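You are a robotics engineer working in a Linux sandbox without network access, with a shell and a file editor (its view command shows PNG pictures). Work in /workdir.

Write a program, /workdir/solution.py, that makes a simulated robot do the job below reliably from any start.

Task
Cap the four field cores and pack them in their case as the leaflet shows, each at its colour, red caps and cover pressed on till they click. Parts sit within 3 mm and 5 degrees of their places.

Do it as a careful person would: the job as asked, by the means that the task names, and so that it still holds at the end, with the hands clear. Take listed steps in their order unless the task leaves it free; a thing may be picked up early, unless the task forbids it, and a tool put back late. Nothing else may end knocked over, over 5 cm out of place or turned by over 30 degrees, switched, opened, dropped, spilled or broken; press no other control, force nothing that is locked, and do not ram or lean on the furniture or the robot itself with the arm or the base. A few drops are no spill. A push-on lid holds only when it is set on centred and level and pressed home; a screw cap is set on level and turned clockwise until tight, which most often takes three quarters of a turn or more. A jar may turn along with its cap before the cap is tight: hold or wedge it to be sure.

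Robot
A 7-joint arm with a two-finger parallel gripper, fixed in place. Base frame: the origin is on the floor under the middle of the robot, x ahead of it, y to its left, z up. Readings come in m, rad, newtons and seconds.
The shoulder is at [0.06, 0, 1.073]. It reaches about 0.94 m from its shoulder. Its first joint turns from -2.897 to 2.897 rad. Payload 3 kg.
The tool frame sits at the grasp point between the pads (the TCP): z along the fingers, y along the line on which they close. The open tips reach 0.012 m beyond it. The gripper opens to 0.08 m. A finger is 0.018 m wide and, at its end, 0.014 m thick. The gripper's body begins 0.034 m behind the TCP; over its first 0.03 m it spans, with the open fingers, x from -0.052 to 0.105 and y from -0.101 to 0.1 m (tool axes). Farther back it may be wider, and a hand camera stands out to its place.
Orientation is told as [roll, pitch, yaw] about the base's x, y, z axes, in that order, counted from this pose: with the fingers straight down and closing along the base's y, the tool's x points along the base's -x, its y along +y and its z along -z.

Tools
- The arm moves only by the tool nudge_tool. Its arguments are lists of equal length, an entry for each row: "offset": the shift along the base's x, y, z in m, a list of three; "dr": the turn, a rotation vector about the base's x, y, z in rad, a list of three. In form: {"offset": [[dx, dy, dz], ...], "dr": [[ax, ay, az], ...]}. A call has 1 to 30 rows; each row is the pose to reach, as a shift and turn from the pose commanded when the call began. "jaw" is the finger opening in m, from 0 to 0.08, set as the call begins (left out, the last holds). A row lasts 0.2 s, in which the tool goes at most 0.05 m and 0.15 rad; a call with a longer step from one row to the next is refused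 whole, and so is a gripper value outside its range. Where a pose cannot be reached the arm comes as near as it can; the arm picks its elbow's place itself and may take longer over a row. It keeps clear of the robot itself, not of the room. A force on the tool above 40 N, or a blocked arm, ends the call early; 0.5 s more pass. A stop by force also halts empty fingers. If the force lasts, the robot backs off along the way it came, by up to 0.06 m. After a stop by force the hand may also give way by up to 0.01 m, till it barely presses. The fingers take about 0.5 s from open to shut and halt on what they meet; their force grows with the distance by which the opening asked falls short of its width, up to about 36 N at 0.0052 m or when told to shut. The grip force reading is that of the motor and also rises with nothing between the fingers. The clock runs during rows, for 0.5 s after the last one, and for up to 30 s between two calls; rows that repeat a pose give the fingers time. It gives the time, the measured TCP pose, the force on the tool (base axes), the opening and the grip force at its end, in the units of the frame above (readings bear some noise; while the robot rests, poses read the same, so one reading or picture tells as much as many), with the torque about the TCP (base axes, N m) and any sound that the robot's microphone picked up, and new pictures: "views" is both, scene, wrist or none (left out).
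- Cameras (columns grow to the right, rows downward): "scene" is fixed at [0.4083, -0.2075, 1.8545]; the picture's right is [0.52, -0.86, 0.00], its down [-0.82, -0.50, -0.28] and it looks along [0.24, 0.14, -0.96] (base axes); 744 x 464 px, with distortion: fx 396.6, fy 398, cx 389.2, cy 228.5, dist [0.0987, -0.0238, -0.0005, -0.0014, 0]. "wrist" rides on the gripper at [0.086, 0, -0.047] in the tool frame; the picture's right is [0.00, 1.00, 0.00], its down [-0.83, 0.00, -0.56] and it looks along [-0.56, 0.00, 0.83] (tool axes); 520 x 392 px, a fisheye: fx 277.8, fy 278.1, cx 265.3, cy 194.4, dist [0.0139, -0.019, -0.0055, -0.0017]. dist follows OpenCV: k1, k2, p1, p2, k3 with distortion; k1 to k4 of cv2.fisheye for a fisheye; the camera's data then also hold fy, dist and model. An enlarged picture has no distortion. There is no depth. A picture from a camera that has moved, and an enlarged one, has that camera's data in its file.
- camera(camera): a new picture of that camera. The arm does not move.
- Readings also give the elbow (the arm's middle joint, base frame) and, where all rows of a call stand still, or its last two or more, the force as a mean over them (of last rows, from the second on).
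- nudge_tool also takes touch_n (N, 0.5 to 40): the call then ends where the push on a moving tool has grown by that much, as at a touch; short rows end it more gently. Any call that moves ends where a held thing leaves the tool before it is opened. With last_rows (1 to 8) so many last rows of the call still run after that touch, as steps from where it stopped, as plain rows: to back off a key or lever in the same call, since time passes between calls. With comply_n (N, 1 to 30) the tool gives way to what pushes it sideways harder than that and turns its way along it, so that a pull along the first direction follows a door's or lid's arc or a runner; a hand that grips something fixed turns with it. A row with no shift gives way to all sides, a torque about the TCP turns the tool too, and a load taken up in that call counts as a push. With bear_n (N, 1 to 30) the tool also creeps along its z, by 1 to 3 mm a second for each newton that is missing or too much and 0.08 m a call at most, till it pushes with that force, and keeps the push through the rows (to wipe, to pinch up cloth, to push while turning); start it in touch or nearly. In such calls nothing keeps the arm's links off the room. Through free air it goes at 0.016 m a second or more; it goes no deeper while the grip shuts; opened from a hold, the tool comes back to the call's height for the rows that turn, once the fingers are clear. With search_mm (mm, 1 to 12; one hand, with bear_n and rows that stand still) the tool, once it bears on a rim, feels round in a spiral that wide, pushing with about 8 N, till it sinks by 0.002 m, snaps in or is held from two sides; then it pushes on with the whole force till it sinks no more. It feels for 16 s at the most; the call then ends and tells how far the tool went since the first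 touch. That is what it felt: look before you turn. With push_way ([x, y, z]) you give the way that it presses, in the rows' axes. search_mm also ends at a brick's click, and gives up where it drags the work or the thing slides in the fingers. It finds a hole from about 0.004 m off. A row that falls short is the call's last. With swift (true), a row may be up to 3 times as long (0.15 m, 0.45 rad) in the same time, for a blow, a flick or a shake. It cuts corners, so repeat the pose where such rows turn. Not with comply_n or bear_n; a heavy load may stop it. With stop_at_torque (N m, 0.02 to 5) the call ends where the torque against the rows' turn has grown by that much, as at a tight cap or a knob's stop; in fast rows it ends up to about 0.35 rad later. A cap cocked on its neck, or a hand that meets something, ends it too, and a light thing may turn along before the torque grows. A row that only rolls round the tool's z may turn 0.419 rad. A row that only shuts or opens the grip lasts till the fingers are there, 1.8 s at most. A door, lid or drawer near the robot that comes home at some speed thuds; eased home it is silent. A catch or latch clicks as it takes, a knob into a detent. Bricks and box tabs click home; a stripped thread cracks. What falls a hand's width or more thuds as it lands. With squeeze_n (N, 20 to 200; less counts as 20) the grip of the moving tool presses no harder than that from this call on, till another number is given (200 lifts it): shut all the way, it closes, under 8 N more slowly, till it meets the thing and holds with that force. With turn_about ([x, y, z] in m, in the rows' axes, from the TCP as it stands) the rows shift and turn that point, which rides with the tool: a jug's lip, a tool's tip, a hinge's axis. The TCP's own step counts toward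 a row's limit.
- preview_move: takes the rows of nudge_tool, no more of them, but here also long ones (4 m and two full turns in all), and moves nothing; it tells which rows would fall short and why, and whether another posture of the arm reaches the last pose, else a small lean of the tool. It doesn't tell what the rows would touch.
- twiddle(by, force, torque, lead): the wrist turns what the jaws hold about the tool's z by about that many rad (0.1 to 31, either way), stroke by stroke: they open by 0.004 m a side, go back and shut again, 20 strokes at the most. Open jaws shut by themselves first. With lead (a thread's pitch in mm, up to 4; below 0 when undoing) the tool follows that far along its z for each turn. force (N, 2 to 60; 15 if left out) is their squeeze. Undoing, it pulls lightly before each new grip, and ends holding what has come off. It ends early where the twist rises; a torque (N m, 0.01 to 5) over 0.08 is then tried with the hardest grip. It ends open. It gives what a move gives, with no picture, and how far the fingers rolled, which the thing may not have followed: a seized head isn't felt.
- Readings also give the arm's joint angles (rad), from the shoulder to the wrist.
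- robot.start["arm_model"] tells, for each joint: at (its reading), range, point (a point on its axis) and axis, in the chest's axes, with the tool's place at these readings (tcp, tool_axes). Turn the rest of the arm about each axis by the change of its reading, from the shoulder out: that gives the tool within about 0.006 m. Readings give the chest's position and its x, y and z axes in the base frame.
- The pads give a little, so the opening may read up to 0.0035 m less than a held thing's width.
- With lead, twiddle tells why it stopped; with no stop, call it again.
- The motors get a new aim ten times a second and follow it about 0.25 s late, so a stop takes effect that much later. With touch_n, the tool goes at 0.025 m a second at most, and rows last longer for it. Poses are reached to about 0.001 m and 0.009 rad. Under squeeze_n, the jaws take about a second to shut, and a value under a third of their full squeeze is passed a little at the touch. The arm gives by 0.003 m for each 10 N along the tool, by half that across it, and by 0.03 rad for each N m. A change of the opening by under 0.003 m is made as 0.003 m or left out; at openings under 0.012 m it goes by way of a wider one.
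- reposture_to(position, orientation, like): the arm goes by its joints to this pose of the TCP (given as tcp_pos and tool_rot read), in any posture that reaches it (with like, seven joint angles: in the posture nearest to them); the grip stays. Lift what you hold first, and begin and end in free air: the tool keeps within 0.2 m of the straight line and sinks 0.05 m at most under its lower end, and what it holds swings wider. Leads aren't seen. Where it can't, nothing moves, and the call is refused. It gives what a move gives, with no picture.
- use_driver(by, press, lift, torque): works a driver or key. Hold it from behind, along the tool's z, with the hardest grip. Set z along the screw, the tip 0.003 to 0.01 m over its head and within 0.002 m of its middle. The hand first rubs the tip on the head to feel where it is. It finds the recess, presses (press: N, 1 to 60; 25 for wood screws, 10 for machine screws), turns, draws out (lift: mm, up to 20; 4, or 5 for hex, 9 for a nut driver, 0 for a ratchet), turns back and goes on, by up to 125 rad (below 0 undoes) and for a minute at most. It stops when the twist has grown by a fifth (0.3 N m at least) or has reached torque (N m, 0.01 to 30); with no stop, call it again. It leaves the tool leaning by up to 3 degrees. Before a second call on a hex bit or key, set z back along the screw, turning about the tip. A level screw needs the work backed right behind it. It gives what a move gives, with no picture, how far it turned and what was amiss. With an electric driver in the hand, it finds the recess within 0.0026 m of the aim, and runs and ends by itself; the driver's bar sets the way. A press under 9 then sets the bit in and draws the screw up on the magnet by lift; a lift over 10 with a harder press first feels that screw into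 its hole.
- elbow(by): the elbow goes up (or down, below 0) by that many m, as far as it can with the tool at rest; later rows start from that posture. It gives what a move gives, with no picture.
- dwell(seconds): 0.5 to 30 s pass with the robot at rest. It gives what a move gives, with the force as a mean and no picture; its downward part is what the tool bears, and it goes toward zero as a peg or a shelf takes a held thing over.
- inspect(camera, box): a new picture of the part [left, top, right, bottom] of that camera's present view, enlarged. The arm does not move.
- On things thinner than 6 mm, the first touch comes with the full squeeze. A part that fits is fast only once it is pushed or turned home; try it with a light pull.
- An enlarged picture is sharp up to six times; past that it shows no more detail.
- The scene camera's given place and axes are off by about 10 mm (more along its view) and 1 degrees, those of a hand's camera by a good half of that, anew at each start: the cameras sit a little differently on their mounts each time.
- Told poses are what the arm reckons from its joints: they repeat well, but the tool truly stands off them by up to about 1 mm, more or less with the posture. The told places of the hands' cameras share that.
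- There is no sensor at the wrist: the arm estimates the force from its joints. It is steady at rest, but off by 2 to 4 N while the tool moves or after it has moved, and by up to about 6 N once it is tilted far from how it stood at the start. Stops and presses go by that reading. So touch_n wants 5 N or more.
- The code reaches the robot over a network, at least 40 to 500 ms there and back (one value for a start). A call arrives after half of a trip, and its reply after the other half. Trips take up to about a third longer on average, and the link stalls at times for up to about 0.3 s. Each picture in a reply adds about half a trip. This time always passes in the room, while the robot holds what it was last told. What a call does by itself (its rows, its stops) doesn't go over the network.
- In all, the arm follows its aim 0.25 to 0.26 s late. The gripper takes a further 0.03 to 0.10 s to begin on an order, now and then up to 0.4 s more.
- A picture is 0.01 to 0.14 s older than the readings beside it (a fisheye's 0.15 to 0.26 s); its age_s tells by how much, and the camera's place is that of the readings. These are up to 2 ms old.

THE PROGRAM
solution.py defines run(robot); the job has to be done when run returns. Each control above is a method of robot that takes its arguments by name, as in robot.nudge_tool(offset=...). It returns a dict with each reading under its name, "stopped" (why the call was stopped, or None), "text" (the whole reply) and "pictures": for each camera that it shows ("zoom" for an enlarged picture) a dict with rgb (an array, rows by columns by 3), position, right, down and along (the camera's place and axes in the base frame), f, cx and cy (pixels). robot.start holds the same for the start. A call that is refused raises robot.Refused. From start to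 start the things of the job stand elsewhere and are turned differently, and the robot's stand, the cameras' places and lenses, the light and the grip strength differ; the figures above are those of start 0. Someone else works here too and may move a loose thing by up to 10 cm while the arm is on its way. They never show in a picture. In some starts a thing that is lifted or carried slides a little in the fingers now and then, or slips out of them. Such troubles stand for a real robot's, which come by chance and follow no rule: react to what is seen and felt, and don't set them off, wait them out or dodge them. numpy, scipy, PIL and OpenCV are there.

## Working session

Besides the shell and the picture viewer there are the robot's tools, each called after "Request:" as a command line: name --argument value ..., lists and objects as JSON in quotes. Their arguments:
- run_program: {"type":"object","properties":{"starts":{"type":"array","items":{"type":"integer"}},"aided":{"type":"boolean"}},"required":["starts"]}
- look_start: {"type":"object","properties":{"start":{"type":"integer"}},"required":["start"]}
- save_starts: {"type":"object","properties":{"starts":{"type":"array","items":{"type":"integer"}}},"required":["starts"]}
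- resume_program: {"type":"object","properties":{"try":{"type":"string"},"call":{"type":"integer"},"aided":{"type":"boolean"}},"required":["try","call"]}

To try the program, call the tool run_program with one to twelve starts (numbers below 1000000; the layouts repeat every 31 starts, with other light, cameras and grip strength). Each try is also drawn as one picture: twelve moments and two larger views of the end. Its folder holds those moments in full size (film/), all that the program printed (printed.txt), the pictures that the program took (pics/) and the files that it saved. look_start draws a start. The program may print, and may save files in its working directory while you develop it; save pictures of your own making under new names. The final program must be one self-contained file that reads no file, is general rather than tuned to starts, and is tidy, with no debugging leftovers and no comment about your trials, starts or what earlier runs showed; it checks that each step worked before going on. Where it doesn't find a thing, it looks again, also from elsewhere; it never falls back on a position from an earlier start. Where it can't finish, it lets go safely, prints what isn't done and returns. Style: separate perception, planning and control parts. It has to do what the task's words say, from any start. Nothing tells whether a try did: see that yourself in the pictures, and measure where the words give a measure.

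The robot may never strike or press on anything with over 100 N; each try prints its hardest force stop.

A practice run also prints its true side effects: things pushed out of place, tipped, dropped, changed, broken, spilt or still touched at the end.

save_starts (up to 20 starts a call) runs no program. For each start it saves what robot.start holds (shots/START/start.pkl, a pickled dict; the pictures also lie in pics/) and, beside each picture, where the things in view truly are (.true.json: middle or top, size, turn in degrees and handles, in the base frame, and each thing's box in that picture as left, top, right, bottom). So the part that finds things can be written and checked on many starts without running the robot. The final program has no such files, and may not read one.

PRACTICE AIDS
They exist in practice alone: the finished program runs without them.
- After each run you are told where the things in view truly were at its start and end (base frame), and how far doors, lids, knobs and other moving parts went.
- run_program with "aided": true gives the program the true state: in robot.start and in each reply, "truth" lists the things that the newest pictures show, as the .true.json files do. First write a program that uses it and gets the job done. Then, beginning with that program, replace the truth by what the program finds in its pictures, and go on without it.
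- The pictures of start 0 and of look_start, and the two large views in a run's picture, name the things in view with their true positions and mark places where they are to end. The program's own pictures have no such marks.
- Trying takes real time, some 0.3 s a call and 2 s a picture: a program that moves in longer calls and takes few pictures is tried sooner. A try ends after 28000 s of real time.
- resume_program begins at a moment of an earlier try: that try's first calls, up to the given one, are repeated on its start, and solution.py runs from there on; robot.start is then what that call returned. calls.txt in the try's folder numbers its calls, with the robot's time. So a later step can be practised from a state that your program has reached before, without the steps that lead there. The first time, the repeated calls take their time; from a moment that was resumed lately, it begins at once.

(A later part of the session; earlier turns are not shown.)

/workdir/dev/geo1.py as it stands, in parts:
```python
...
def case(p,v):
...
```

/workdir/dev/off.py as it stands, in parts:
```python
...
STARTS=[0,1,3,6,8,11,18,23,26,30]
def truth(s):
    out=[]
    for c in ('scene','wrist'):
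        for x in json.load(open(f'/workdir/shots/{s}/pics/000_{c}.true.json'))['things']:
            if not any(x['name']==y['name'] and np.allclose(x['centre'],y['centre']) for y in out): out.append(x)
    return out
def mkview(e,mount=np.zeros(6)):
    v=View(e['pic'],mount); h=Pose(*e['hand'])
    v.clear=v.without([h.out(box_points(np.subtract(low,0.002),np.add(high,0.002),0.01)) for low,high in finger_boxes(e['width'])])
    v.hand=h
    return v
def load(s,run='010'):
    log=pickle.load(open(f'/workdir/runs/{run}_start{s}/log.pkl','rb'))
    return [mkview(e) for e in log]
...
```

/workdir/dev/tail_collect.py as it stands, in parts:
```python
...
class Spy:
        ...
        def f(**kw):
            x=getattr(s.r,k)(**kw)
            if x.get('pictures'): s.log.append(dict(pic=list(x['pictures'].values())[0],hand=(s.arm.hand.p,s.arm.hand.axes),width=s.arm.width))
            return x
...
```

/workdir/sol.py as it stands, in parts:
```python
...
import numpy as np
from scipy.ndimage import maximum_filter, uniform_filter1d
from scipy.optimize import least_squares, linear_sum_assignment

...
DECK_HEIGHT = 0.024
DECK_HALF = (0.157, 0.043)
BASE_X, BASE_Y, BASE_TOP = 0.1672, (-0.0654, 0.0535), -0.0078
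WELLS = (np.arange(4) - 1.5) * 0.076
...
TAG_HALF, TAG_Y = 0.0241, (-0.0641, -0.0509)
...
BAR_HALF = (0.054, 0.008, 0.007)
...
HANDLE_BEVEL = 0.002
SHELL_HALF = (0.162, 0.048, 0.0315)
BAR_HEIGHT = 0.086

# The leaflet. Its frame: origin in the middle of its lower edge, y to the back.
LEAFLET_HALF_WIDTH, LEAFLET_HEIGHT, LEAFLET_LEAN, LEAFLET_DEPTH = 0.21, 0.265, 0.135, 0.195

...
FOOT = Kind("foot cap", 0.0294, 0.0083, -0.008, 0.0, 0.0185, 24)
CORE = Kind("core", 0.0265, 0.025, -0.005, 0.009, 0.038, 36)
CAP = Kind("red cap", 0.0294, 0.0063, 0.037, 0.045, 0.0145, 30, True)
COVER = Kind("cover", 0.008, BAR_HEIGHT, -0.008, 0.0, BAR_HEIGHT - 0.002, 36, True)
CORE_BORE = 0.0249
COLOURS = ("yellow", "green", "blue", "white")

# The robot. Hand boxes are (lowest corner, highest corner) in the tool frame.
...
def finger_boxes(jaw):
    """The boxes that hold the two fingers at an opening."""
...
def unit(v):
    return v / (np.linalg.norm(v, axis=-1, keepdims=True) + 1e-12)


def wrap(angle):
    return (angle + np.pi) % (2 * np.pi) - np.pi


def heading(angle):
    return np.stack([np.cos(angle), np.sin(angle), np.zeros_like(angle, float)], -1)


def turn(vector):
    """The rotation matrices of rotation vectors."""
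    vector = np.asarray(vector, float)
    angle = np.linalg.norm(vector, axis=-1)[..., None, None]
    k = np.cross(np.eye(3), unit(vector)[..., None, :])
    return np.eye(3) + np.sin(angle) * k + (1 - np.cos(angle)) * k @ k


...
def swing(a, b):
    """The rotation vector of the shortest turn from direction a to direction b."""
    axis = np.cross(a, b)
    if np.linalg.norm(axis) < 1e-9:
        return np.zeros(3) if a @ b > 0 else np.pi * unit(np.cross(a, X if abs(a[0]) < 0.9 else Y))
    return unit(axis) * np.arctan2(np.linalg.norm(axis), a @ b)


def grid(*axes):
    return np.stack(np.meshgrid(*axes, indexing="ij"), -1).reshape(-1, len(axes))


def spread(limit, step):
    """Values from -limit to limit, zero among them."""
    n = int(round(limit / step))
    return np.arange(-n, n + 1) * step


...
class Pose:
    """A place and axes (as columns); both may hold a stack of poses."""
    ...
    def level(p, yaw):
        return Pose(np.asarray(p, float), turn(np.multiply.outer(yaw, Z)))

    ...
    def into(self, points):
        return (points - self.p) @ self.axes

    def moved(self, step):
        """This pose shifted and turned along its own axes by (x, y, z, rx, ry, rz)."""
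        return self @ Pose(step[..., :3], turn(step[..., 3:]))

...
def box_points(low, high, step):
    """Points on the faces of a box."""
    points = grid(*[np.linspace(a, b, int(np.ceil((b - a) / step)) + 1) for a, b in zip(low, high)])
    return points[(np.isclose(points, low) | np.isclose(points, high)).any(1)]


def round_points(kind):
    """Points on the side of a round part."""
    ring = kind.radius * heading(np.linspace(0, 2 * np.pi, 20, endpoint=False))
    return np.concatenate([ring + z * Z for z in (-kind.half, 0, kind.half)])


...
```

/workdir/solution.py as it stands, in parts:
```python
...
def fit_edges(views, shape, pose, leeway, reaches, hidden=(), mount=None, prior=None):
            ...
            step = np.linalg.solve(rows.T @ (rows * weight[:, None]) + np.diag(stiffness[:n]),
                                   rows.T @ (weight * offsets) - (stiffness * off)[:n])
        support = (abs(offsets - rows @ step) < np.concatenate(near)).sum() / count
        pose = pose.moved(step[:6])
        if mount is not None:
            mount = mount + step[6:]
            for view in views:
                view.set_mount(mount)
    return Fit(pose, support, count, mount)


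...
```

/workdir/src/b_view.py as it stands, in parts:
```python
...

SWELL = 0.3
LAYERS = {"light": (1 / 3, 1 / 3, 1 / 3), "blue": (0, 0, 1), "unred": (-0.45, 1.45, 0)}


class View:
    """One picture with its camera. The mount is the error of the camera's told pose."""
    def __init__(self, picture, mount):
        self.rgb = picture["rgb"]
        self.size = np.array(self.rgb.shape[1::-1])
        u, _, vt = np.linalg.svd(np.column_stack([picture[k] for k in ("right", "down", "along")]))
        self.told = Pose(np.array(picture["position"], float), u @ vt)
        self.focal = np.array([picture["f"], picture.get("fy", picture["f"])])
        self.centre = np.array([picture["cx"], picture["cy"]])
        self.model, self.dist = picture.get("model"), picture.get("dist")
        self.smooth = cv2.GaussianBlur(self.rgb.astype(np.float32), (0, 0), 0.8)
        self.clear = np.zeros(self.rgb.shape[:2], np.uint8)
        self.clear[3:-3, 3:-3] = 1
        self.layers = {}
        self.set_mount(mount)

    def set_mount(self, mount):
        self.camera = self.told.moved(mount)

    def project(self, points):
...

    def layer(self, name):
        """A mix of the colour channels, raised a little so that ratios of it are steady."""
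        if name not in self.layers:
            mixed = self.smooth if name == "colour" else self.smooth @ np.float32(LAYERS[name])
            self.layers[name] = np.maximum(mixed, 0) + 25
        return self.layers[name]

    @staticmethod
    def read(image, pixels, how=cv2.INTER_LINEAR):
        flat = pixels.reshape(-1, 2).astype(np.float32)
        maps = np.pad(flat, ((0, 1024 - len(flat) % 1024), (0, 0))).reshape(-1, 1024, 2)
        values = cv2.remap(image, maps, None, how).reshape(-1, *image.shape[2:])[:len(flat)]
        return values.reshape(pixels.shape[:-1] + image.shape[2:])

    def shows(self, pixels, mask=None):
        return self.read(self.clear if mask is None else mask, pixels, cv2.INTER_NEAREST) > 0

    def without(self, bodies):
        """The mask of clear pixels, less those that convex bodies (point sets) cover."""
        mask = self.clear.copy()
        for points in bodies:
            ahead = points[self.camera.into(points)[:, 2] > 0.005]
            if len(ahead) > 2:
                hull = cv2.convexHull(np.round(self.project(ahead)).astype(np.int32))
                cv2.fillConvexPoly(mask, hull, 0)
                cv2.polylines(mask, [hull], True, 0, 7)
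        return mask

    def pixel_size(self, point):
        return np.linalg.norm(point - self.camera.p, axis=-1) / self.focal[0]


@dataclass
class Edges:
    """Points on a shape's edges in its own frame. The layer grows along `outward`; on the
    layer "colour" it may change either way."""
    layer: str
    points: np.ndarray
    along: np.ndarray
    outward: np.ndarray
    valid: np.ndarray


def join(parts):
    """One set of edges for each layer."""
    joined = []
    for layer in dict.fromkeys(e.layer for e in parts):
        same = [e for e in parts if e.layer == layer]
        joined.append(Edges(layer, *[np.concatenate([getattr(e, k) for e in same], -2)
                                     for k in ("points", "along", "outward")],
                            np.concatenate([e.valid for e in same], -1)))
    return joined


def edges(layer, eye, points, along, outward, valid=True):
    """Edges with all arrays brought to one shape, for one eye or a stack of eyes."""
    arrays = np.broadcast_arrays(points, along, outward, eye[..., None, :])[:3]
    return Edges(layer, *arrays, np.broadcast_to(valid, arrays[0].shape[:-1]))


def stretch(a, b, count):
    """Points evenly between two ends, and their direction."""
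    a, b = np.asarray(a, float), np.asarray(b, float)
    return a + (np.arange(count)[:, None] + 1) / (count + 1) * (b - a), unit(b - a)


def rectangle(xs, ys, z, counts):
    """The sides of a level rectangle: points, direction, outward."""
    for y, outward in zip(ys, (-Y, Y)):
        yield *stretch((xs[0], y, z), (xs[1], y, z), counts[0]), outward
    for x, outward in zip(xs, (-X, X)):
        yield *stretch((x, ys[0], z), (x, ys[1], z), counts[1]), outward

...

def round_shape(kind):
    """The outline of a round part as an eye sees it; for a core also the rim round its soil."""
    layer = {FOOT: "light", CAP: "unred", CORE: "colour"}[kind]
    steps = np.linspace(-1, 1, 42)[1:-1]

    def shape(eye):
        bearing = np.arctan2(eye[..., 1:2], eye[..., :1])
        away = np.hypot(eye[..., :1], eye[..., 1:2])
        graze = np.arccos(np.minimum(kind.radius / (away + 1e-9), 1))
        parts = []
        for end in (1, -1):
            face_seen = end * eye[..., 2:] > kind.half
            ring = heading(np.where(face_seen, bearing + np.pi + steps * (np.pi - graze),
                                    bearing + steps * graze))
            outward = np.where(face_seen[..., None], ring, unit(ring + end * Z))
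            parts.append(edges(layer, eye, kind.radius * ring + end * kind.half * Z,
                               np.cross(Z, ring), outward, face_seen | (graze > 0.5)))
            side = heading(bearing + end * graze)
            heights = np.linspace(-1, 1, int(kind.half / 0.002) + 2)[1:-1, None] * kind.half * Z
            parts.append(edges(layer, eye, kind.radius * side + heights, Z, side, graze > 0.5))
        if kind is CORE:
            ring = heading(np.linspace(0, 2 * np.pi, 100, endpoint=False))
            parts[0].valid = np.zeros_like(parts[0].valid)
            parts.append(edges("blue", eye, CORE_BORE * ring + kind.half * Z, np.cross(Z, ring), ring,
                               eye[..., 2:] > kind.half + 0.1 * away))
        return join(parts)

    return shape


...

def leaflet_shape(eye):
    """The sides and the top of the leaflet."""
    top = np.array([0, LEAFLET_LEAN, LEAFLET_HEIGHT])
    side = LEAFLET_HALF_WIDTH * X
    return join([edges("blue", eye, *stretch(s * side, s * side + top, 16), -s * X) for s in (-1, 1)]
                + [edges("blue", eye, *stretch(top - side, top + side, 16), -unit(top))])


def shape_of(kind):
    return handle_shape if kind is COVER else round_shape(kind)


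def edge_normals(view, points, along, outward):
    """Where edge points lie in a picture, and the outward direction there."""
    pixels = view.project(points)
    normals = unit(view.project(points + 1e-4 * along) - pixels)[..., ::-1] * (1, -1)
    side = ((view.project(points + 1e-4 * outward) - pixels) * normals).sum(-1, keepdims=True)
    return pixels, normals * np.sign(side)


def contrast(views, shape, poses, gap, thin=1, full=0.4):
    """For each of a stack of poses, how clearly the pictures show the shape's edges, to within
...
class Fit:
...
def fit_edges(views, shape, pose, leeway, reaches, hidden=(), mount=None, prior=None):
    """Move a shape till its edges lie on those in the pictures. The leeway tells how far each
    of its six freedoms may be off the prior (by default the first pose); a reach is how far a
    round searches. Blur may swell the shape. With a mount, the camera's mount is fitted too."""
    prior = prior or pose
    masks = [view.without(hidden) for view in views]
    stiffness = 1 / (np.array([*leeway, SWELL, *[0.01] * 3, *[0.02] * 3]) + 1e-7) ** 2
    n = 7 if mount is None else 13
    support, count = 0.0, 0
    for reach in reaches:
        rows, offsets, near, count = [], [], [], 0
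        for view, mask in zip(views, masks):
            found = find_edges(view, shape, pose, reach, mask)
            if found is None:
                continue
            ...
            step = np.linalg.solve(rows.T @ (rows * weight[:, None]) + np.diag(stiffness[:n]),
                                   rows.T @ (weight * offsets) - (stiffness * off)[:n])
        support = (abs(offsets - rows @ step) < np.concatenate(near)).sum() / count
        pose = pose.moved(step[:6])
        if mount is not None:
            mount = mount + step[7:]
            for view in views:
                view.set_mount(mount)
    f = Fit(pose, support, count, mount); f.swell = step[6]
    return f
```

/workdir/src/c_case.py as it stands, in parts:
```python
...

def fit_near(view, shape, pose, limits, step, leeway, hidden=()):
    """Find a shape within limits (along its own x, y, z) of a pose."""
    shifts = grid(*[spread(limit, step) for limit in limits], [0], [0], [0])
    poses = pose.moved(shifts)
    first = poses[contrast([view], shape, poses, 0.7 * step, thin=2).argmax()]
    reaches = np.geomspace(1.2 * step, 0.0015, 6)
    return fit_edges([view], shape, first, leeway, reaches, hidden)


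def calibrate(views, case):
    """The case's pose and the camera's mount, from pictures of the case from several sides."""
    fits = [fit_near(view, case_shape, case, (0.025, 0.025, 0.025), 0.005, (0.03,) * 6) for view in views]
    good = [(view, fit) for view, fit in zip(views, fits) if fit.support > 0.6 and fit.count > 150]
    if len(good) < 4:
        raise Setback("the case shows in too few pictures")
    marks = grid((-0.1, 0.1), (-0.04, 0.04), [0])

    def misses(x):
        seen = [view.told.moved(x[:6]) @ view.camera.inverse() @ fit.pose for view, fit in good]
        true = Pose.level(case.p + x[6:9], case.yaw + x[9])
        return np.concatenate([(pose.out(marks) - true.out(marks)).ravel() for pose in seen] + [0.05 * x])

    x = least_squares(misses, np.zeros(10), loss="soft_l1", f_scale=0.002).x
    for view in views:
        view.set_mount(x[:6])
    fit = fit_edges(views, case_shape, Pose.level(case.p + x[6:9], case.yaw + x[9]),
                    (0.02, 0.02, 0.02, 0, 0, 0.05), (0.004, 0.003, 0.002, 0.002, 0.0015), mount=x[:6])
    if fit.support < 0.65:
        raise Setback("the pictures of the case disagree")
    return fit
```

View /tmp/m.png

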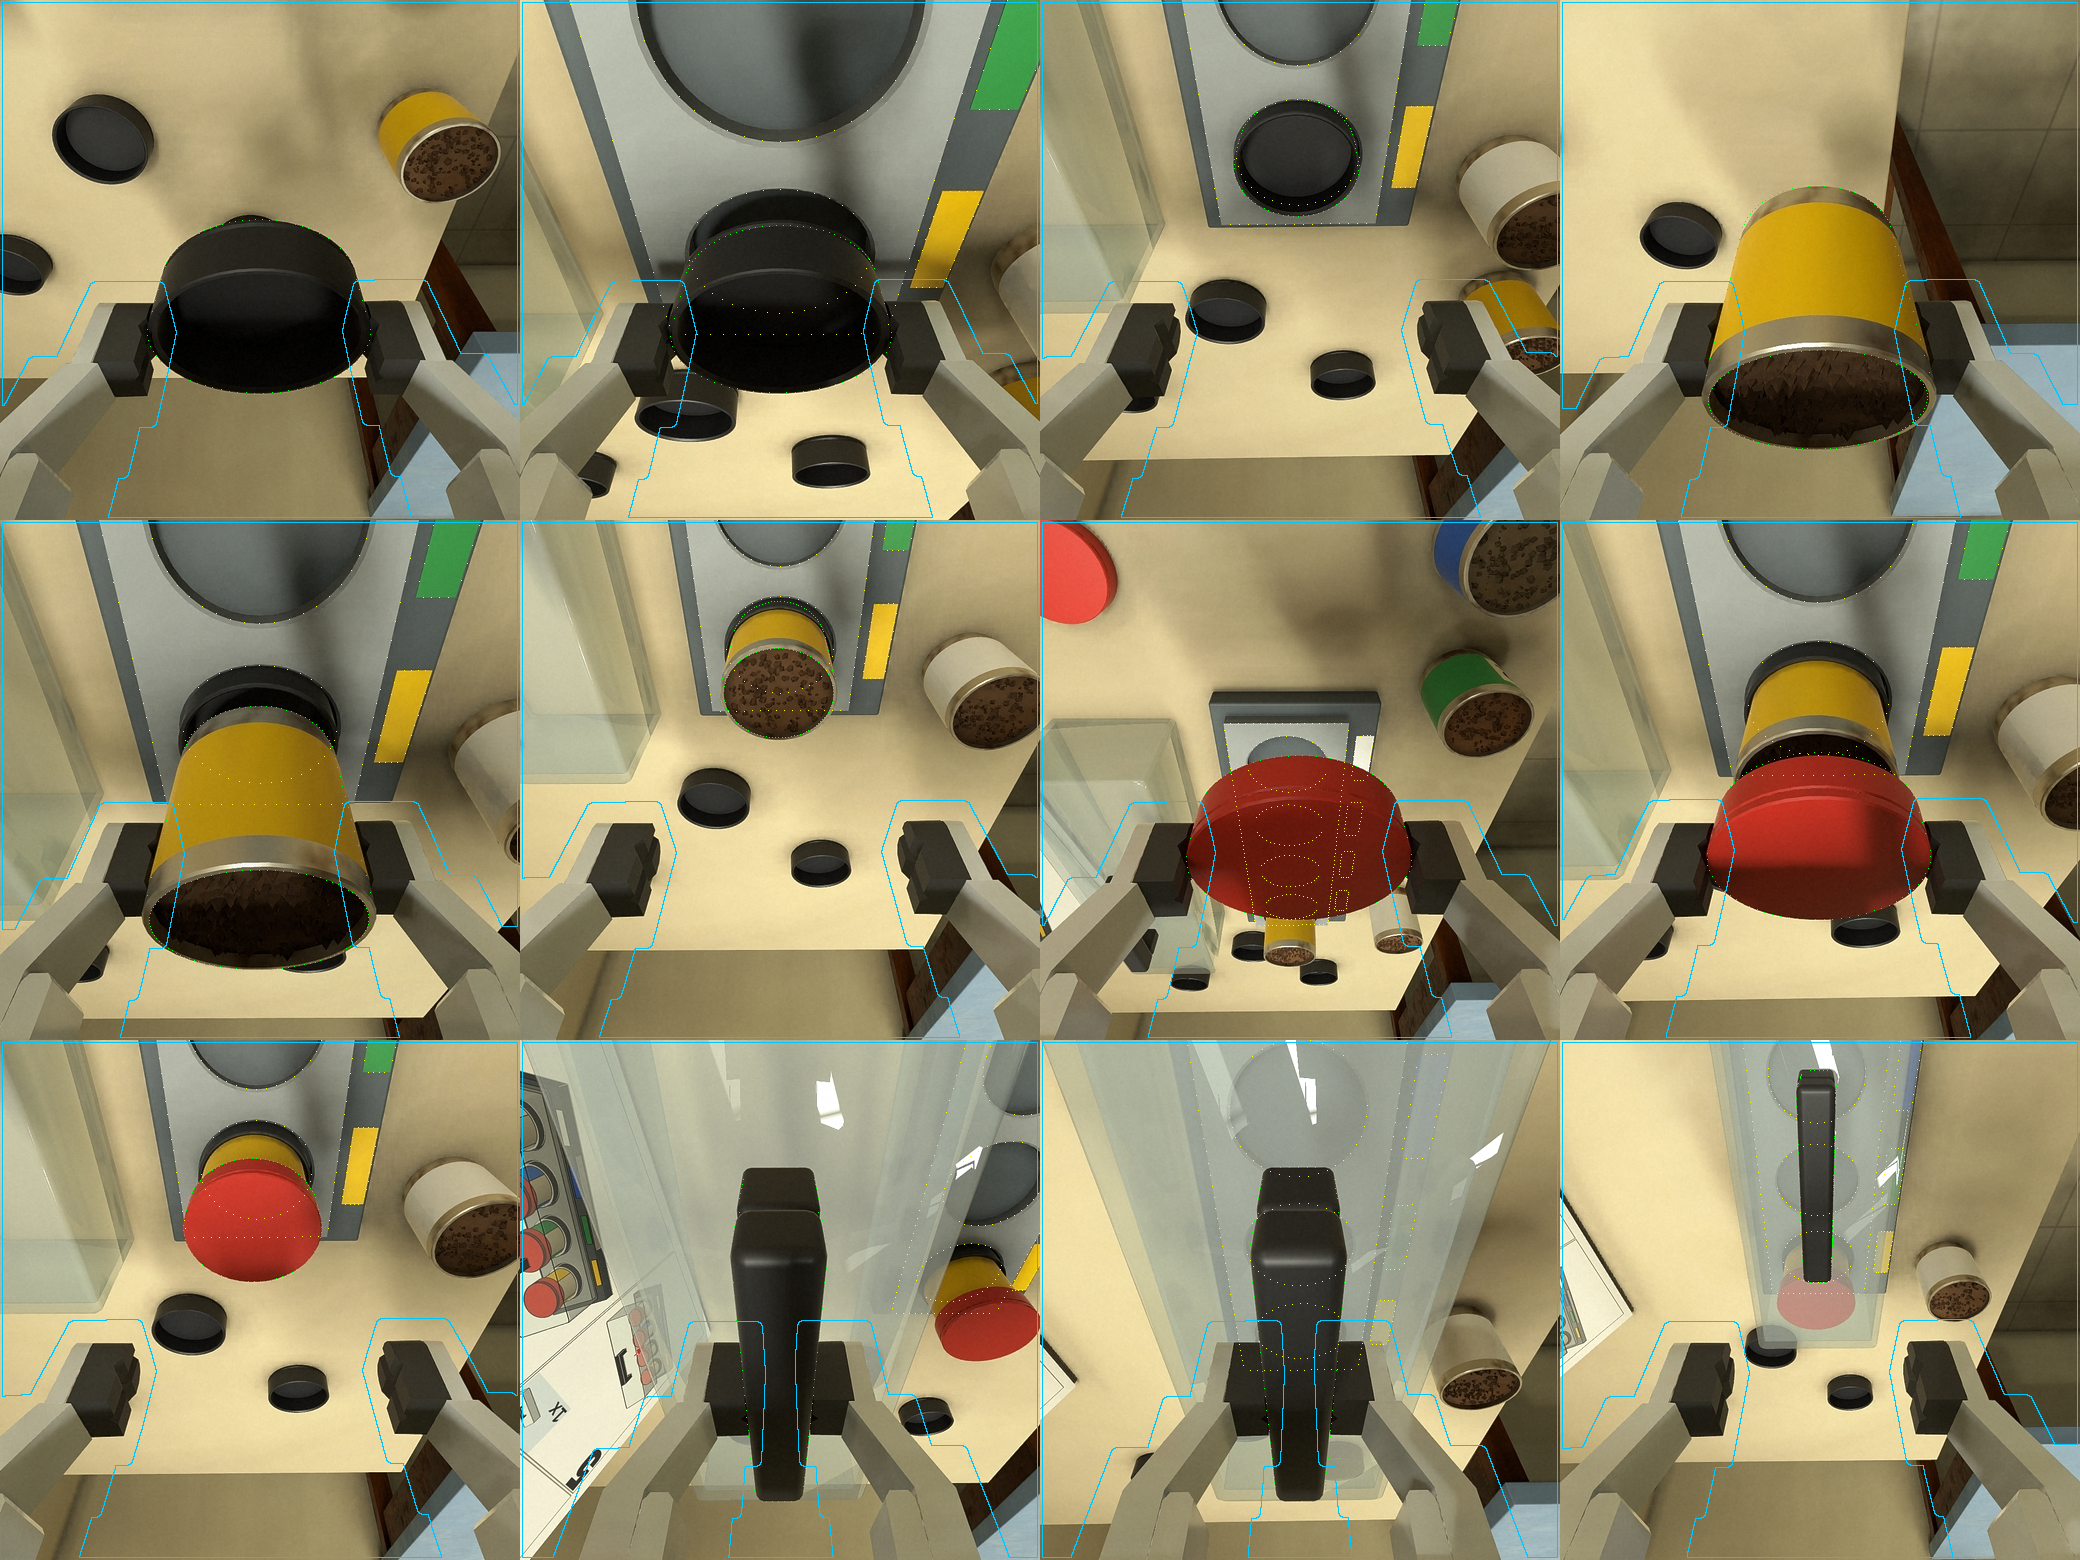

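```bash
cd /workdir && python3 - <<'EOF'
p='src/a_head.py'; s=open(p).read()
s=s[:s.index('def round_points(kind):')]+'''@dataclass
class Body:
    """A box, or a cylinder along its z, given by its half sizes."""
    pose: Pose
    half: tuple
    round: bool = False

    def distance(self, points):
        q = abs(self.pose.into(points))
        if self.round:
            q = np.stack([np.hypot(q[..., 0], q[..., 1]), q[..., 2]], -1) - self.half[1:]
        else:
            q = q - self.half
        return np.linalg.norm(np.maximum(q, 0), axis=-1) + np.minimum(q.max(-1), 0)

    def skin(self, step=0.02):
        """Points on its surface."""
        if not self.round:
            return self.pose.out(box_points(np.negative(self.half), self.half, step))
        ring = self.half[0] * heading(np.linspace(0, 2 * np.pi, 24, endpoint=False))
        return self.pose.out(np.concatenate([ring + z * self.half[2] * Z for z in (-1, 0, 1)]))

    def may_hide(self, point, eye):
        """False if a plane parts this body from both the point and the eye."""
        distance = self.distance(point)
        away = unit(self.distance(point + 1e-4 * np.eye(3)) - distance)
        return distance + away @ (eye - point) < 0.03


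def box(pose, low, high):
    return Body(pose @ Pose(np.add(low, high) / 2), tuple(np.subtract(high, low) / 2))


def bodies_of(kind, pose):
    if kind is not COVER:
        return [Body(pose, (kind.radius, kind.radius, kind.half), True)]
    roof = SHELL_HEIGHT - BAR_HEIGHT
    return [box(pose, (-SHELL_HALF[0], -SHELL_HALF[1], -BAR_HEIGHT), (*SHELL_HALF, roof)),
            box(pose, (-BAR_HALF[0], -BAR_HALF[1], roof), BAR_HALF)]


'''
s=s.replace('''SHELL_HALF = (0.162, 0.048, 0.0315)
''','''SHELL_HALF, SHELL_HEIGHT = (0.162, 0.048), 0.063
''')
s=s.replace('LEAFLET_HALF_WIDTH, LEAFLET_HEIGHT, LEAFLET_LEAN, LEAFLET_DEPTH = 0.21, 0.265, 0.135, 0.195','LEAFLET_HALF_WIDTH, LEAFLET_TOP = 0.21, np.array([0, 0.135, 0.265])')
s=s.replace('''CORE_BORE = 0.0249
COLOURS = ("yellow", "green", "blue", "white")
''','''CORE_BORE, TEXT_HALF_ANGLE = 0.0249, 0.53
BEARINGS = np.radians(np.arange(0, 360, 2))
''')
s=s.replace('from scipy.ndimage import maximum_filter, uniform_filter1d','from scipy.ndimage import maximum_filter').replace('least_squares, linear_sum_assignment','least_squares')
open(p,'w').write(s)

p='src/b_view.py'; s=open(p).read()
old=s[s.index('    def layer(self, name):'):s.index('    @staticmethod\n    def read')]
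new='''    def layer(self, name):
        """The picture in one of the terms in which edges are looked for; all stay above zero."""
        if name not in self.layers:
            red, green, blue = np.moveaxis(self.smooth, 2, 0)
            self.layers[name] = {"light": lambda: (red + green + blue) / 3 + 25,
                                 "blue": lambda: blue + 25,
                                 "unred": lambda: 200 * (green + 6) / (red + green + 12),
                                 "colour": lambda: self.smooth + 25}[name]()
        return self.layers[name]

'''
s=s.replace(old,new)
s=s.replace('''SWELL = 0.3
LAYERS = {"light": (1 / 3, 1 / 3, 1 / 3), "blue": (0, 0, 1), "unred": (-0.45, 1.45, 0)}


''','').replace('[*leeway, SWELL, *','[*leeway, 0.3, *')
s=s.replace('''    f = Fit(pose, support, count, mount); f.swell = step[6]
    return f
''','''    return Fit(pose, support, count, mount)
''')
s=s.replace('''        self.clear[3:-3, 3:-3] = 1
''','''        self.clear[3:-3, 3:-3] = 1
        if self.model == "fisheye":
            rows, columns = np.indices(self.clear.shape)
            self.clear[np.hypot(columns - self.centre[0], rows - self.centre[1]) > 1.08 * self.focal[0]] = 0
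''')
old=s[s.index('    def without(self, bodies):'):s.index('    def pixel_size')]
new='''    def without(self, bodies):
        """The mask of clear pixels, less those that the bodies cover."""
        mask = self.clear.copy()
        for body in bodies:
            points = body.skin()
            ahead = points[self.camera.into(points)[:, 2] > 0.005]
            if len(ahead) > 2:
                hull = cv2.convexHull(np.round(self.project(ahead)).astype(np.int32))
                cv2.fillConvexPoly(mask, hull, 0)
                cv2.polylines(mask, [hull], True, 0, 7)
        return mask

    def hiders(self, bodies, point):
        return [body for body in bodies if body.may_hide(point, self.camera.p)]

'''
s=s.replace(old,new)
s=s.replace('''def round_shape(kind):
    """The outline of a round part as an eye sees it; for a core also the rim round its soil."""
''','''def round_shape(kind, sunk=0.0):
    """The outline of a round part as an eye sees it, less the depth by which it is sunk in its
    seat; for a core also the rim round its soil."""
''')
s=s.replace('''        for end in (1, -1):
            face_seen = end * eye[..., 2:] > kind.half
''','''        for end, height in ((1, kind.half), (-1, sunk - kind.half)):
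            face_seen = end * (eye[..., 2:] - height) > 0
''').replace('kind.radius * ring + end * kind.half * Z,\n                               np.cross','kind.radius * ring + height * Z,\n                               np.cross')
s=s.replace('''            heights = np.linspace(-1, 1, int(kind.half / 0.002) + 2)[1:-1, None] * kind.half * Z
            parts.append(edges(layer, eye, kind.radius * side + heights, Z, side, graze > 0.5))
''','''            heights, _ = stretch((sunk - kind.half) * Z, kind.half * Z, int(kind.half / 0.002))
            parts.append(edges(layer, eye, kind.radius * side + heights, Z, side, graze > 0.5))
''')
old=s[s.index('def leaflet_shape(eye):'):s.index('def edge_normals')]
new='''def leaflet_shape(eye):
    """The sides and the lower edge of the leaflet."""
    side = LEAFLET_HALF_WIDTH * X
    return join([edges("blue", eye, *stretch(s * side, s * side + LEAFLET_TOP, 20), -s * X) for s in (-1, 1)]
                + [edges("blue", eye, *stretch(-side, side, 24), unit(LEAFLET_TOP))])


def shape_of(kind, sunk=0.0):
    return handle_shape if kind is COVER else round_shape(kind, sunk)


'''
s=s.replace(old,new)
open(p,'w').write(s)

p='src/c_case.py'; s=open(p).read()
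old=s[s.index('def fit_near('):s.index('def calibrate(')]
s=s.replace(old,'')
s=s.replace('fit_near(view, case_shape, case, (0.025, 0.025, 0.025), 0.005, (0.03,) * 6)','fit_near(view, case_shape, case, (0.025,) * 3, 0.005, (0.03,) * 6)')
s+='''def chroma(colours):
    """Colours with their brightness taken out."""
    logs = np.log(colours + 8)
    return logs - logs.mean(-1, keepdims=True)


def read_case(views, case):
    """The chroma of the deck, which is grey, and of the tag at each well."""
    def chroma_at(points):
        pixels = [view.project(case.out(points)) for view in views]
        return chroma(np.median(np.concatenate(
            [view.read(view.smooth, at)[view.shows(at)] for view, at in zip(views, pixels)]), 0))

    return (chroma_at(grid(spread(0.14, 0.01), (-0.037, 0.037), [0])),
            np.array([chroma_at(grid(x + spread(0.016, 0.004), [np.mean(TAG_Y)], [BASE_TOP])) for x in WELLS]))


'''
open(p,'w').write(s)
open('src/b_view.py','a').write('''def fit_near(view, shape, pose, limits, step, leeway, hidden=()):
    """Find a shape within limits (along its own x, y, z) of a pose."""
    poses = pose.moved(grid(*[spread(limit, step) for limit in limits], [0], [0], [0]))
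    first = poses[contrast([view], shape, poses, 0.7 * step, thin=2).argmax()]
    return fit_edges([view], shape, first, leeway, np.geomspace(1.5 * step, 0.0015, 5), hidden)


def share_in_view(view, shape, pose, hidden):
    """The share of a shape's outline that a picture could show."""
    points = np.concatenate([e.points[e.valid] for e in shape(pose.into(view.camera.p))])
    return view.shows(view.project(pose.out(points)), view.without(hidden)).mean()


''')
EOF
cat > src/d_parts.py <<'EOF'
# ======================================================================================
# Perception: the loose things
# ======================================================================================

def plan_view(view, layer, height, step, limit):
    """A picture laid onto a level plane: the plane's points, the layer there and what shows."""
    middle = view.camera.p + 0.1 * view.camera.axes[:, 2]
    points = np.stack(np.meshgrid(*[spread(limit, step)] * 2), -1) @ np.eye(2, 3) + [*middle[:2], height]
    pixels = view.project(points)
    return points, view.read(view.layer(layer), pixels), view.shows(pixels).astype(np.float32)


def darker_within(plan, seen, inner, outer):
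    """At each place, by how much an inner patch is darker than an outer one."""
    means, enough = [], True
    for patch in (inner, outer):
        kernel = (patch / patch.sum()).astype(np.float32)
        share = cv2.filter2D(seen, -1, kernel)
        means.append(np.maximum(cv2.filter2D(plan * seen, -1, kernel) / np.maximum(share, 0.1), 1))
        enough = enough & (share > 0.6)
    return np.log(means[1] / means[0]) * enough


def peaks(score, least, apart, most):
    """The places of the highest peaks of a score."""
    at = np.argwhere((score == maximum_filter(score, apart)) & (score > least))
    return [tuple(i) for i in at[np.argsort(-score[tuple(at.T)])[:most]]]


def guess_round(view, kind, floor):
    """Places on a level floor where the upper face of a round part may show."""
    layer, radius = {FOOT: ("light", FOOT.radius), CAP: ("unred", CAP.radius), CORE: ("blue", CORE_BORE)}[kind]
    points, plan, seen = plan_view(view, layer, floor + 2 * kind.half, 0.004, 0.5)
    r = np.hypot(*np.meshgrid(*[spread(0.04, 0.004)] * 2)) - radius
    score = darker_within(plan, seen, (r < -0.002) & (r > -0.014), (r > 0.001) & (r < 0.008))
    return [Pose(points[at] - kind.half * Z) for at in peaks(score, 0.17, 9, 30)]


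def guess_cover(view, floor):
    """Poses over a level floor in which the bar of the cover's handle may show."""
    points, plan, seen = plan_view(view, "light", floor + BAR_HEIGHT, 0.003, 0.36)
    xy = np.stack(np.meshgrid(*[spread(0.069, 0.003)] * 2), -1) @ np.eye(2, 3)
    yaws, scores = np.radians(np.arange(0, 180, 6)), []
    for yaw in yaws:
        u, v, _ = np.moveaxis(abs(xy @ turn(yaw * Z)), -1, 0)
        bar = (u < 0.05) & (v < 0.006)
        scores.append(np.minimum(darker_within(plan, seen, bar, (u < 0.036) & (v > 0.013) & (v < 0.022)),
                                 darker_within(plan, seen, bar, (u > 0.059) & (u < 0.068) & (v < 0.008))))
    best = np.argmax(scores, 0)
    return [Pose.level(points[at], yaws[best[at]]) for at in peaks(np.max(scores, 0), 0.25, 11, 5)]


def face_fits(view, kind, pose, grey):
    """Whether a round part's upper face has its sort's look: black, red or speckled soil."""
    points = grid(spread(0.016, 0.002), spread(0.016, 0.002), [kind.half])
    pixels = view.project(pose.out(points[np.hypot(*points.T[:2]) < 0.016]))
    colours = view.read(view.smooth, pixels)[view.shows(pixels)]
    if len(colours) < 30:
        return False
    red, green, _ = chroma(np.median(colours, 0)) - grey
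    light = np.log(colours.sum(1) + 42)
    speckle = np.median(abs(light - np.median(light)))
    note("face", kind.name, pose.p, red - green, speckle) #D
    return {FOOT: abs(red - green) < 0.2, CAP: red - green > 0.55,
            CORE: 0.06 < red - green < 0.7 and speckle > 0.025}[kind]


def coarseness(view, point):
    """How much of a level face at a point one pixel spans."""
    return view.pixel_size(point) / max(unit(view.camera.p - point)[2], 0.01)


def confirm(view, kind, pose, bodies, grey):
    """The exact pose of an upright part that is near a guessed pose, or None."""
    shape, hidden = shape_of(kind), view.hiders(bodies, pose.p)
    if coarseness(view, pose.p) > 0.003 or share_in_view(view, shape, pose, hidden) < 0.6:
        return None
    leeway = (0.01, 0.01, 0, 0, 0, 0.1 if kind is COVER else 0)
    fit = fit_near(view, shape, pose, (0.008, 0.008, 0), 0.002, leeway, hidden)
    clear = contrast([view], shape, fit.pose.moved(np.zeros((1, 6))), 0.002)[0]
    note("confirm", kind.name, fit.pose.p, fit.support, clear) #D
    if fit.support < (0.65 if kind is CORE else 0.75) or clear < 0.55:
        return None
    return fit.pose if kind is COVER or face_fits(view, kind, fit.pose, grey) else None


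def fit_leaflet(view, pose):
    fit = fit_edges([view], leaflet_shape, pose, (0.02, 0.02, 0, 0, 0, 0.1), (0.012, 0.008, 0.005, 0.003))
    note("leaflet", fit.pose.p, fit.pose.yaw, fit.support, fit.count) #D
    return fit.pose if fit.support > 0.6 and fit.count > 30 else None


def find_leaflet(view, case):
    """The pose of the leaflet, which stands somewhere behind the case, or None."""
    poses = case.moved(grid(spread(0.24, 0.012), 0.26 + spread(0.156, 0.012), [-DECK_HEIGHT],
                            [0], [0], spread(0.45, 0.05)))
    return fit_leaflet(view, poses[contrast([view], leaflet_shape, poses, 0.008, thin=2).argmax()])


class Side:
    """What the pictures have shown of a core's side, in one column for each bearing."""
    HEIGHTS = np.linspace(-0.011, 0.01, 15)

    def __init__(self):
        self.colours = np.zeros((len(self.HEIGHTS), len(BEARINGS), 3))
        self.grain = np.full(len(BEARINGS), np.inf)

    def add(self, view, middle, hidden):
        points = middle + CORE.radius * heading(BEARINGS)
        facing = (unit(view.camera.p - points) * heading(BEARINGS)).sum(1)
        grain = view.pixel_size(points) / np.maximum(facing, 1e-3)
        pixels = view.project(points + self.HEIGHTS[:, None, None] * Z)
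        better = (facing > 0.3) & (grain < np.minimum(self.grain, 0.004))
        better &= view.shows(pixels, view.without(hidden)).all(0)
        self.colours[:, better] = view.read(view.smooth, pixels)[:, better]
        self.grain[better] = grain[better]

    def well(self, tags):
        """The well whose tag has the band's colour, or None. The label looks like the palest tag."""
        columns = chroma(np.median(self.colours[:, np.isfinite(self.grain)], 0))
        votes = np.bincount(np.linalg.norm(columns[:, None] - tags, axis=2).argmin(1), minlength=len(tags))
        palest = np.linalg.norm(tags - tags.mean(0), axis=1).argmin()
        pale_votes, votes[palest] = votes[palest], 0
        if votes.max() >= 12:
            return int(votes.argmax())
        return int(palest) if pale_votes > 55 else None

    def label(self):
        """The likeliest bearing of the label, and whether that is sure."""
        seen, value = self.grain < 0.003, self.colours.max(2) + 10
        ink = np.clip((1 - value.min(0) / value.max(0) - 0.14) / 0.2, 0, 1)
        within = abs(wrap(BEARINGS[:, None] - BEARINGS)) < TEXT_HALF_ANGLE
        cost = (abs(ink - within) * seen).sum(1)
        likely = cost < cost.min() + 1.5
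        near = np.cos(np.minimum(1.5 * abs(wrap(BEARINGS[:, None] - BEARINGS)), np.pi / 2))
        group = likely * (near[(likely * (near @ likely)).argmax()] > 0.3)
        bearing = np.angle(group @ np.exp(1j * BEARINGS))
        inked = (ink * seen) @ (abs(wrap(BEARINGS - bearing)) < TEXT_HALF_ANGLE)
        return bearing, bool(inked > 20 and (abs(wrap(BEARINGS[likely] - bearing)) < 0.08).all())


@dataclass(eq=False)
class Part:
    kind: Kind
    pose: Pose
    grain: float = np.inf       # how coarse the picture was that gave the pose
    misses: int = 0             # pictures in a row that should have shown it and did not
    side: Side = field(default_factory=Side)

    def bodies(self):
        return bodies_of(self.kind, self.pose)


class Scene:
    """What is known of the table, kept up to date with every picture."""

    def __init__(self, case, grey, tags):
        self.case, self.grey, self.tags = case, grey, tags
        self.table = case.p[2] - DECK_HEIGHT
        self.leaflet = None
        self.loose, self.seated = [], []

    def seat(self, kind, well, yaw=0.0):
        """Where a part belongs; the yaw counts from the case's."""
        return self.case @ Pose.level([0 if kind is COVER else WELLS[well], 0, kind.seat + kind.half], yaw)

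    def fixed_bodies(self):
        bodies = [box(self.case, (-BASE_X, BASE_Y[0], -DECK_HEIGHT), (BASE_X, BASE_Y[1], BASE_TOP)),
                  box(self.case, (-DECK_HALF[0], -DECK_HALF[1], BASE_TOP), (*DECK_HALF, 0))]
        if self.leaflet:
            sheet = self.leaflet @ Pose(np.zeros(3), turn(swing(Z, unit(LEAFLET_TOP))))
            bodies.append(box(sheet, (-LEAFLET_HALF_WIDTH, 0, 0),
                              (LEAFLET_HALF_WIDTH, 0.04, np.linalg.norm(LEAFLET_TOP))))
        return bodies + [body for part in self.seated for body in part.bodies()]

    def bodies(self, but=None):
        return self.fixed_bodies() + [body for part in self.loose if part is not but for body in part.bodies()]

    def of_kind(self, kind):
        return [part for part in self.loose if part.kind is kind]

    def wanted(self, kind):
        return (1 if kind is COVER else len(WELLS)) - sum(part.kind is kind for part in self.seated)

    def update(self, view):
        if not self.leaflet or (share_in_view(view, leaflet_shape, self.leaflet, ()) > 0.6
                                and not fit_leaflet(view, self.leaflet)):
            self.leaflet = find_leaflet(view, self.case) or self.leaflet
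        bodies = self.fixed_bodies()
        for kind in (COVER, CORE, CAP, FOOT):
            if self.wanted(kind):
                self.merge(view, kind, self.detect(view, kind, bodies))
                bodies += [body for part in self.of_kind(kind) if not part.misses for body in part.bodies()]

    def detect(self, view, kind, bodies):
        """The poses of the parts of one sort that a picture shows standing on the table."""
        def confirmed(guesses):
            free = [pose for pose in guesses
                    if min(body.distance(pose.p) for body in bodies) > kind.radius - 0.012]
            return [pose for pose in (confirm(view, kind, pose, bodies, self.grey) for pose in free) if pose]

        if kind is not COVER:
            return confirmed(guess_round(view, kind, self.table))
        return (confirmed([part.pose for part in self.of_kind(COVER)])
                or confirmed(guess_cover(view, self.table))[:1])

    def merge(self, view, kind, poses):
        """Match what a picture shows with what is known; a part that has moved counts as new."""
        seen = []
        for pose in poses:
            near = [part for part in self.of_kind(kind) if np.linalg.norm(part.pose.p - pose.p) < 0.012]
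            part = near[0] if near else Part(kind, pose)
            grain = coarseness(view, pose.p)
            if grain < 1.3 * part.grain or np.linalg.norm(part.pose.p - pose.p) > 4 * grain:
                part.pose, part.grain = pose, grain
            part.misses = 0
            self.loose = [other for other in self.loose if np.linalg.norm(other.pose.p - pose.p) > 0.045]
            self.loose.append(part)
            seen.append((part, pose))
        for part, pose in seen if kind is CORE else ():
            part.side.add(view, pose.p, view.hiders(self.bodies(part), pose.p))
        for part in self.of_kind(kind):
            if all(part is not other for other, _ in seen) and coarseness(view, part.pose.p) < 0.002:
                hidden = view.hiders(self.bodies(part), part.pose.p)
                part.misses += share_in_view(view, shape_of(kind), part.pose, hidden) > 0.85
        for part in sorted(self.of_kind(kind), key=lambda p: (p.misses, p.grain))[self.wanted(kind):]:
            if part.misses:
                self.loose.remove(part)


EOF
cat > build.sh <<'EOF'
#!/bin/bash
cd /workdir
cat src/[a-y]_*.py | grep -v '#D$' | sed -e :a -e '/^\n*$/{$d;N;ba' -e '}' > final.py
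cat src/[a-y]_*.py dev/note.py > sol.py
cat sol.py dev/tail.py > debug.py
EOF
cat > dev/note.py <<'EOF'
NOTES = []
def note(*args):
    NOTES.append(" ".join(np.array2string(np.asarray(a), precision=4, suppress_small=True, max_line_width=200) if isinstance(a, (np.ndarray, float, np.floating, list, tuple)) else str(a) for a in args))
EOF
touch dev/tail.py; ./build.sh
cd dev; python3 - <<'EOF'
s=open('off.py').read()
s=s.replace("v.without([h.out(box_points(np.subtract(low,0.002),np.add(high,0.002),0.01)) for low,high in finger_boxes(e['width'])])","v.without([box(h,np.subtract(low,0.002),np.add(high,0.002)) for low,high in finger_boxes(e['width'])])")
open('off.py','w').write(s)
EOF
cat > t8.py <<'EOF'
from off import *
cal=pickle.load(open('/workdir/dev/cal.pkl','rb'))
NM={'foot cap':FOOT,'field core':CORE,'top cap':CAP,'case cover':COVER}
LEAF={0:(1.008,.004,-89),1:(.703,.51,-45),3:(.695,.732,-52),6:(.736,.705,-37),8:(.743,.533,-36),11:(.798,.596,-53),18:(.675,.611,-52),23:(.82,.691,-47),26:(.894,.587,-37),30:(.74,.746,-40)}
for s in [int(a) for a in sys.argv[1:]] or STARTS:
    V=[v for v in load(s)[-15:] if v.model]; case,mount=cal[s]
    for v in V: v.set_mount(mount)
    sc=Scene(case,*read_case(V,case)); t0=time.time(); hist=[]
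    for v in [V[1],V[0]]+V[2:]:
        sc.update(v); hist.append(f'{len(sc.loose)}/{sum(p.misses for p in sc.loose)}')
    T=[x for x in truth(s) if x['name'] in NM]
    print(s,' '.join(hist),round(time.time()-t0,1),'leaf',sc.leaflet and ((sc.leaflet.into(np.array([*LEAF[s][:2],.74]))*1000).round(),round(np.degrees(sc.leaflet.yaw)-LEAF[s][2],1)))
    out=[];ci=0
    for x in T:
        c=sc.of_kind(NM[x['name']]); p=min(c,key=lambda p:np.linalg.norm(p.pose.p-x['centre'])) if c else None
        d=p and np.linalg.norm((p.pose.p-x['centre'])[:2])*1000
        t=f"{x['name'][-3:]}:{d:.0f}" if p else 'NONE'
        if p and p.kind is CORE:
            b,sure=p.side.label(); t+=f"(w{p.side.well(sc.tags)}/{ci},{np.degrees(wrap(b+np.pi/2-np.radians(x['yaw']))):.0f}{'!' if sure else '?'})"; ci+=1
        if p and p.kind is COVER: t+=f"({np.degrees(wrap(2*(p.pose.yaw-np.radians(x['yaw']))))/2:.1f})"
        out.append(t)
    print('   ',' '.join(out))
    open(f'/tmp/notes{s}.txt','w').write('\n'.join(NOTES)); NOTES.clear()
EOF
python3 t8.py
```

```text
0 12/0 13/0 13/0 13/0 13/0 13/0 13/1 13/0 13/0 29.0 leaf (array([ 5., 93.,  1.]), np.float64(0.4))
    cap:2 ore:2(wNone/0,82?) cap:1 ore:2(w1/1,2?) cap:2 ore:3(w2/2,63?) cap:2 ore:1(w3/3,5?) cap:2 cap:3 cap:2 cap:2 ver:1(-0.4)
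1 11/0 11/0 13/2 13/0 13/0 13/0 13/1 13/0 13/0 37.3 leaf (array([-4., 94., -1.]), np.float64(-0.4))
    cap:1 ore:3(w0/0,138?) cap:3 ore:2(w1/1,1!) cap:4 ore:2(w2/2,-4!) cap:4 ore:2(w3/3,-73?) cap:3 cap:3 cap:2 cap:3 ver:3(-0.2)
3 12/0 13/0 13/1 13/0 13/0 13/0 13/0 13/0 13/0 36.8 leaf (array([ 0., 94., -1.]), np.float64(-0.2))
    cap:1 ore:1(w0/0,-9?) cap:2 ore:1(w1/1,-1!) cap:2 ore:1(w2/2,2?) cap:2 ore:0(w3/3,7?) cap:0 cap:0 cap:1 cap:1 ver:2(0.2)
6 11/0 11/0 13/1 13/0 13/0 13/0 13/0 13/0 13/0 33.9 leaf (array([ 4., 94., -1.]), np.float64(0.2))
    cap:3 ore:1(wNone/0,67?) cap:1 ore:1(w1/1,56?) cap:1 ore:2(w2/2,-3?) cap:1 ore:1(w3/3,-1!) cap:1 cap:1 cap:2 cap:1 ver:0(0.5)
8 11/0 13/0 13/1 13/0 13/0 13/0 13/0 13/0 13/0 30.7 leaf (array([-0., 94.,  0.]), np.float64(0.3))
    cap:1 ore:1(wNone/0,90?) cap:1 ore:1(w1/1,9?) cap:1 ore:1(w2/2,1?) cap:1 ore:1(wNone/3,83?) cap:1 cap:1 cap:1 cap:1 ver:1(-0.1)
11 9/0 11/0 13/0 13/0 13/0 13/0 13/0 13/0 13/0 28.9 leaf (array([-1., 93.,  0.]), np.float64(0.1))
    cap:0 ore:1(w0/0,2?) cap:1 ore:0(w1/1,77?) cap:0 ore:1(w2/2,89?) cap:1 ore:0(w3/3,-58?) cap:1 cap:1 cap:1 cap:0 ver:1(0.1)
18 12/0 13/0 13/1 13/0 13/0 13/0 13/0 13/0 13/0 38.1 leaf (array([-1., 93., -1.]), np.float64(-0.1))
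    cap:1 ore:1(wNone/0,129?) cap:1 ore:1(w1/1,-1?) cap:0 ore:1(w2/2,9?) cap:1 ore:1(w3/3,51?) cap:1 cap:1 cap:1 cap:0 ver:1(-0.3)
23 11/0 11/1 12/1 12/1 12/0 13/0 13/1 13/0 13/0 30.2 leaf (array([ 1., 92., -1.]), np.float64(0.5))
    cap:1 ore:1(w0/0,-107?) cap:1 ore:1(w1/1,89?) cap:1 ore:1(w2/2,5?) cap:0 ore:1(w3/3,-79?) cap:1 cap:1 cap:1 cap:3 ver:1(0.3)
26 11/0 11/0 13/0 13/0 13/0 13/0 13/0 13/0 13/0 29.9 leaf (array([ 1., 93., -0.]), np.float64(0.4))
    cap:1 ore:2(w0/0,-75?) cap:1 ore:1(w1/1,68?) cap:1 ore:2(w2/2,-37?) cap:1 ore:0(wNone/3,1?) cap:0 cap:1 cap:2 cap:1 ver:0(-0.3)
30 12/0 12/0 13/0 13/0 13/0 13/0 13/0 13/0 13/0 29.7 leaf (array([ 2., 94., -0.]), np.float64(0.4))
    cap:1 ore:1(w0/0,-6?) cap:1 ore:1(w1/1,2?) cap:1 ore:1(w2/2,19?) cap:1 ore:1(wNone/3,-4?) cap:2 cap:1 cap:1 cap:1 ver:2(-0.4)
```

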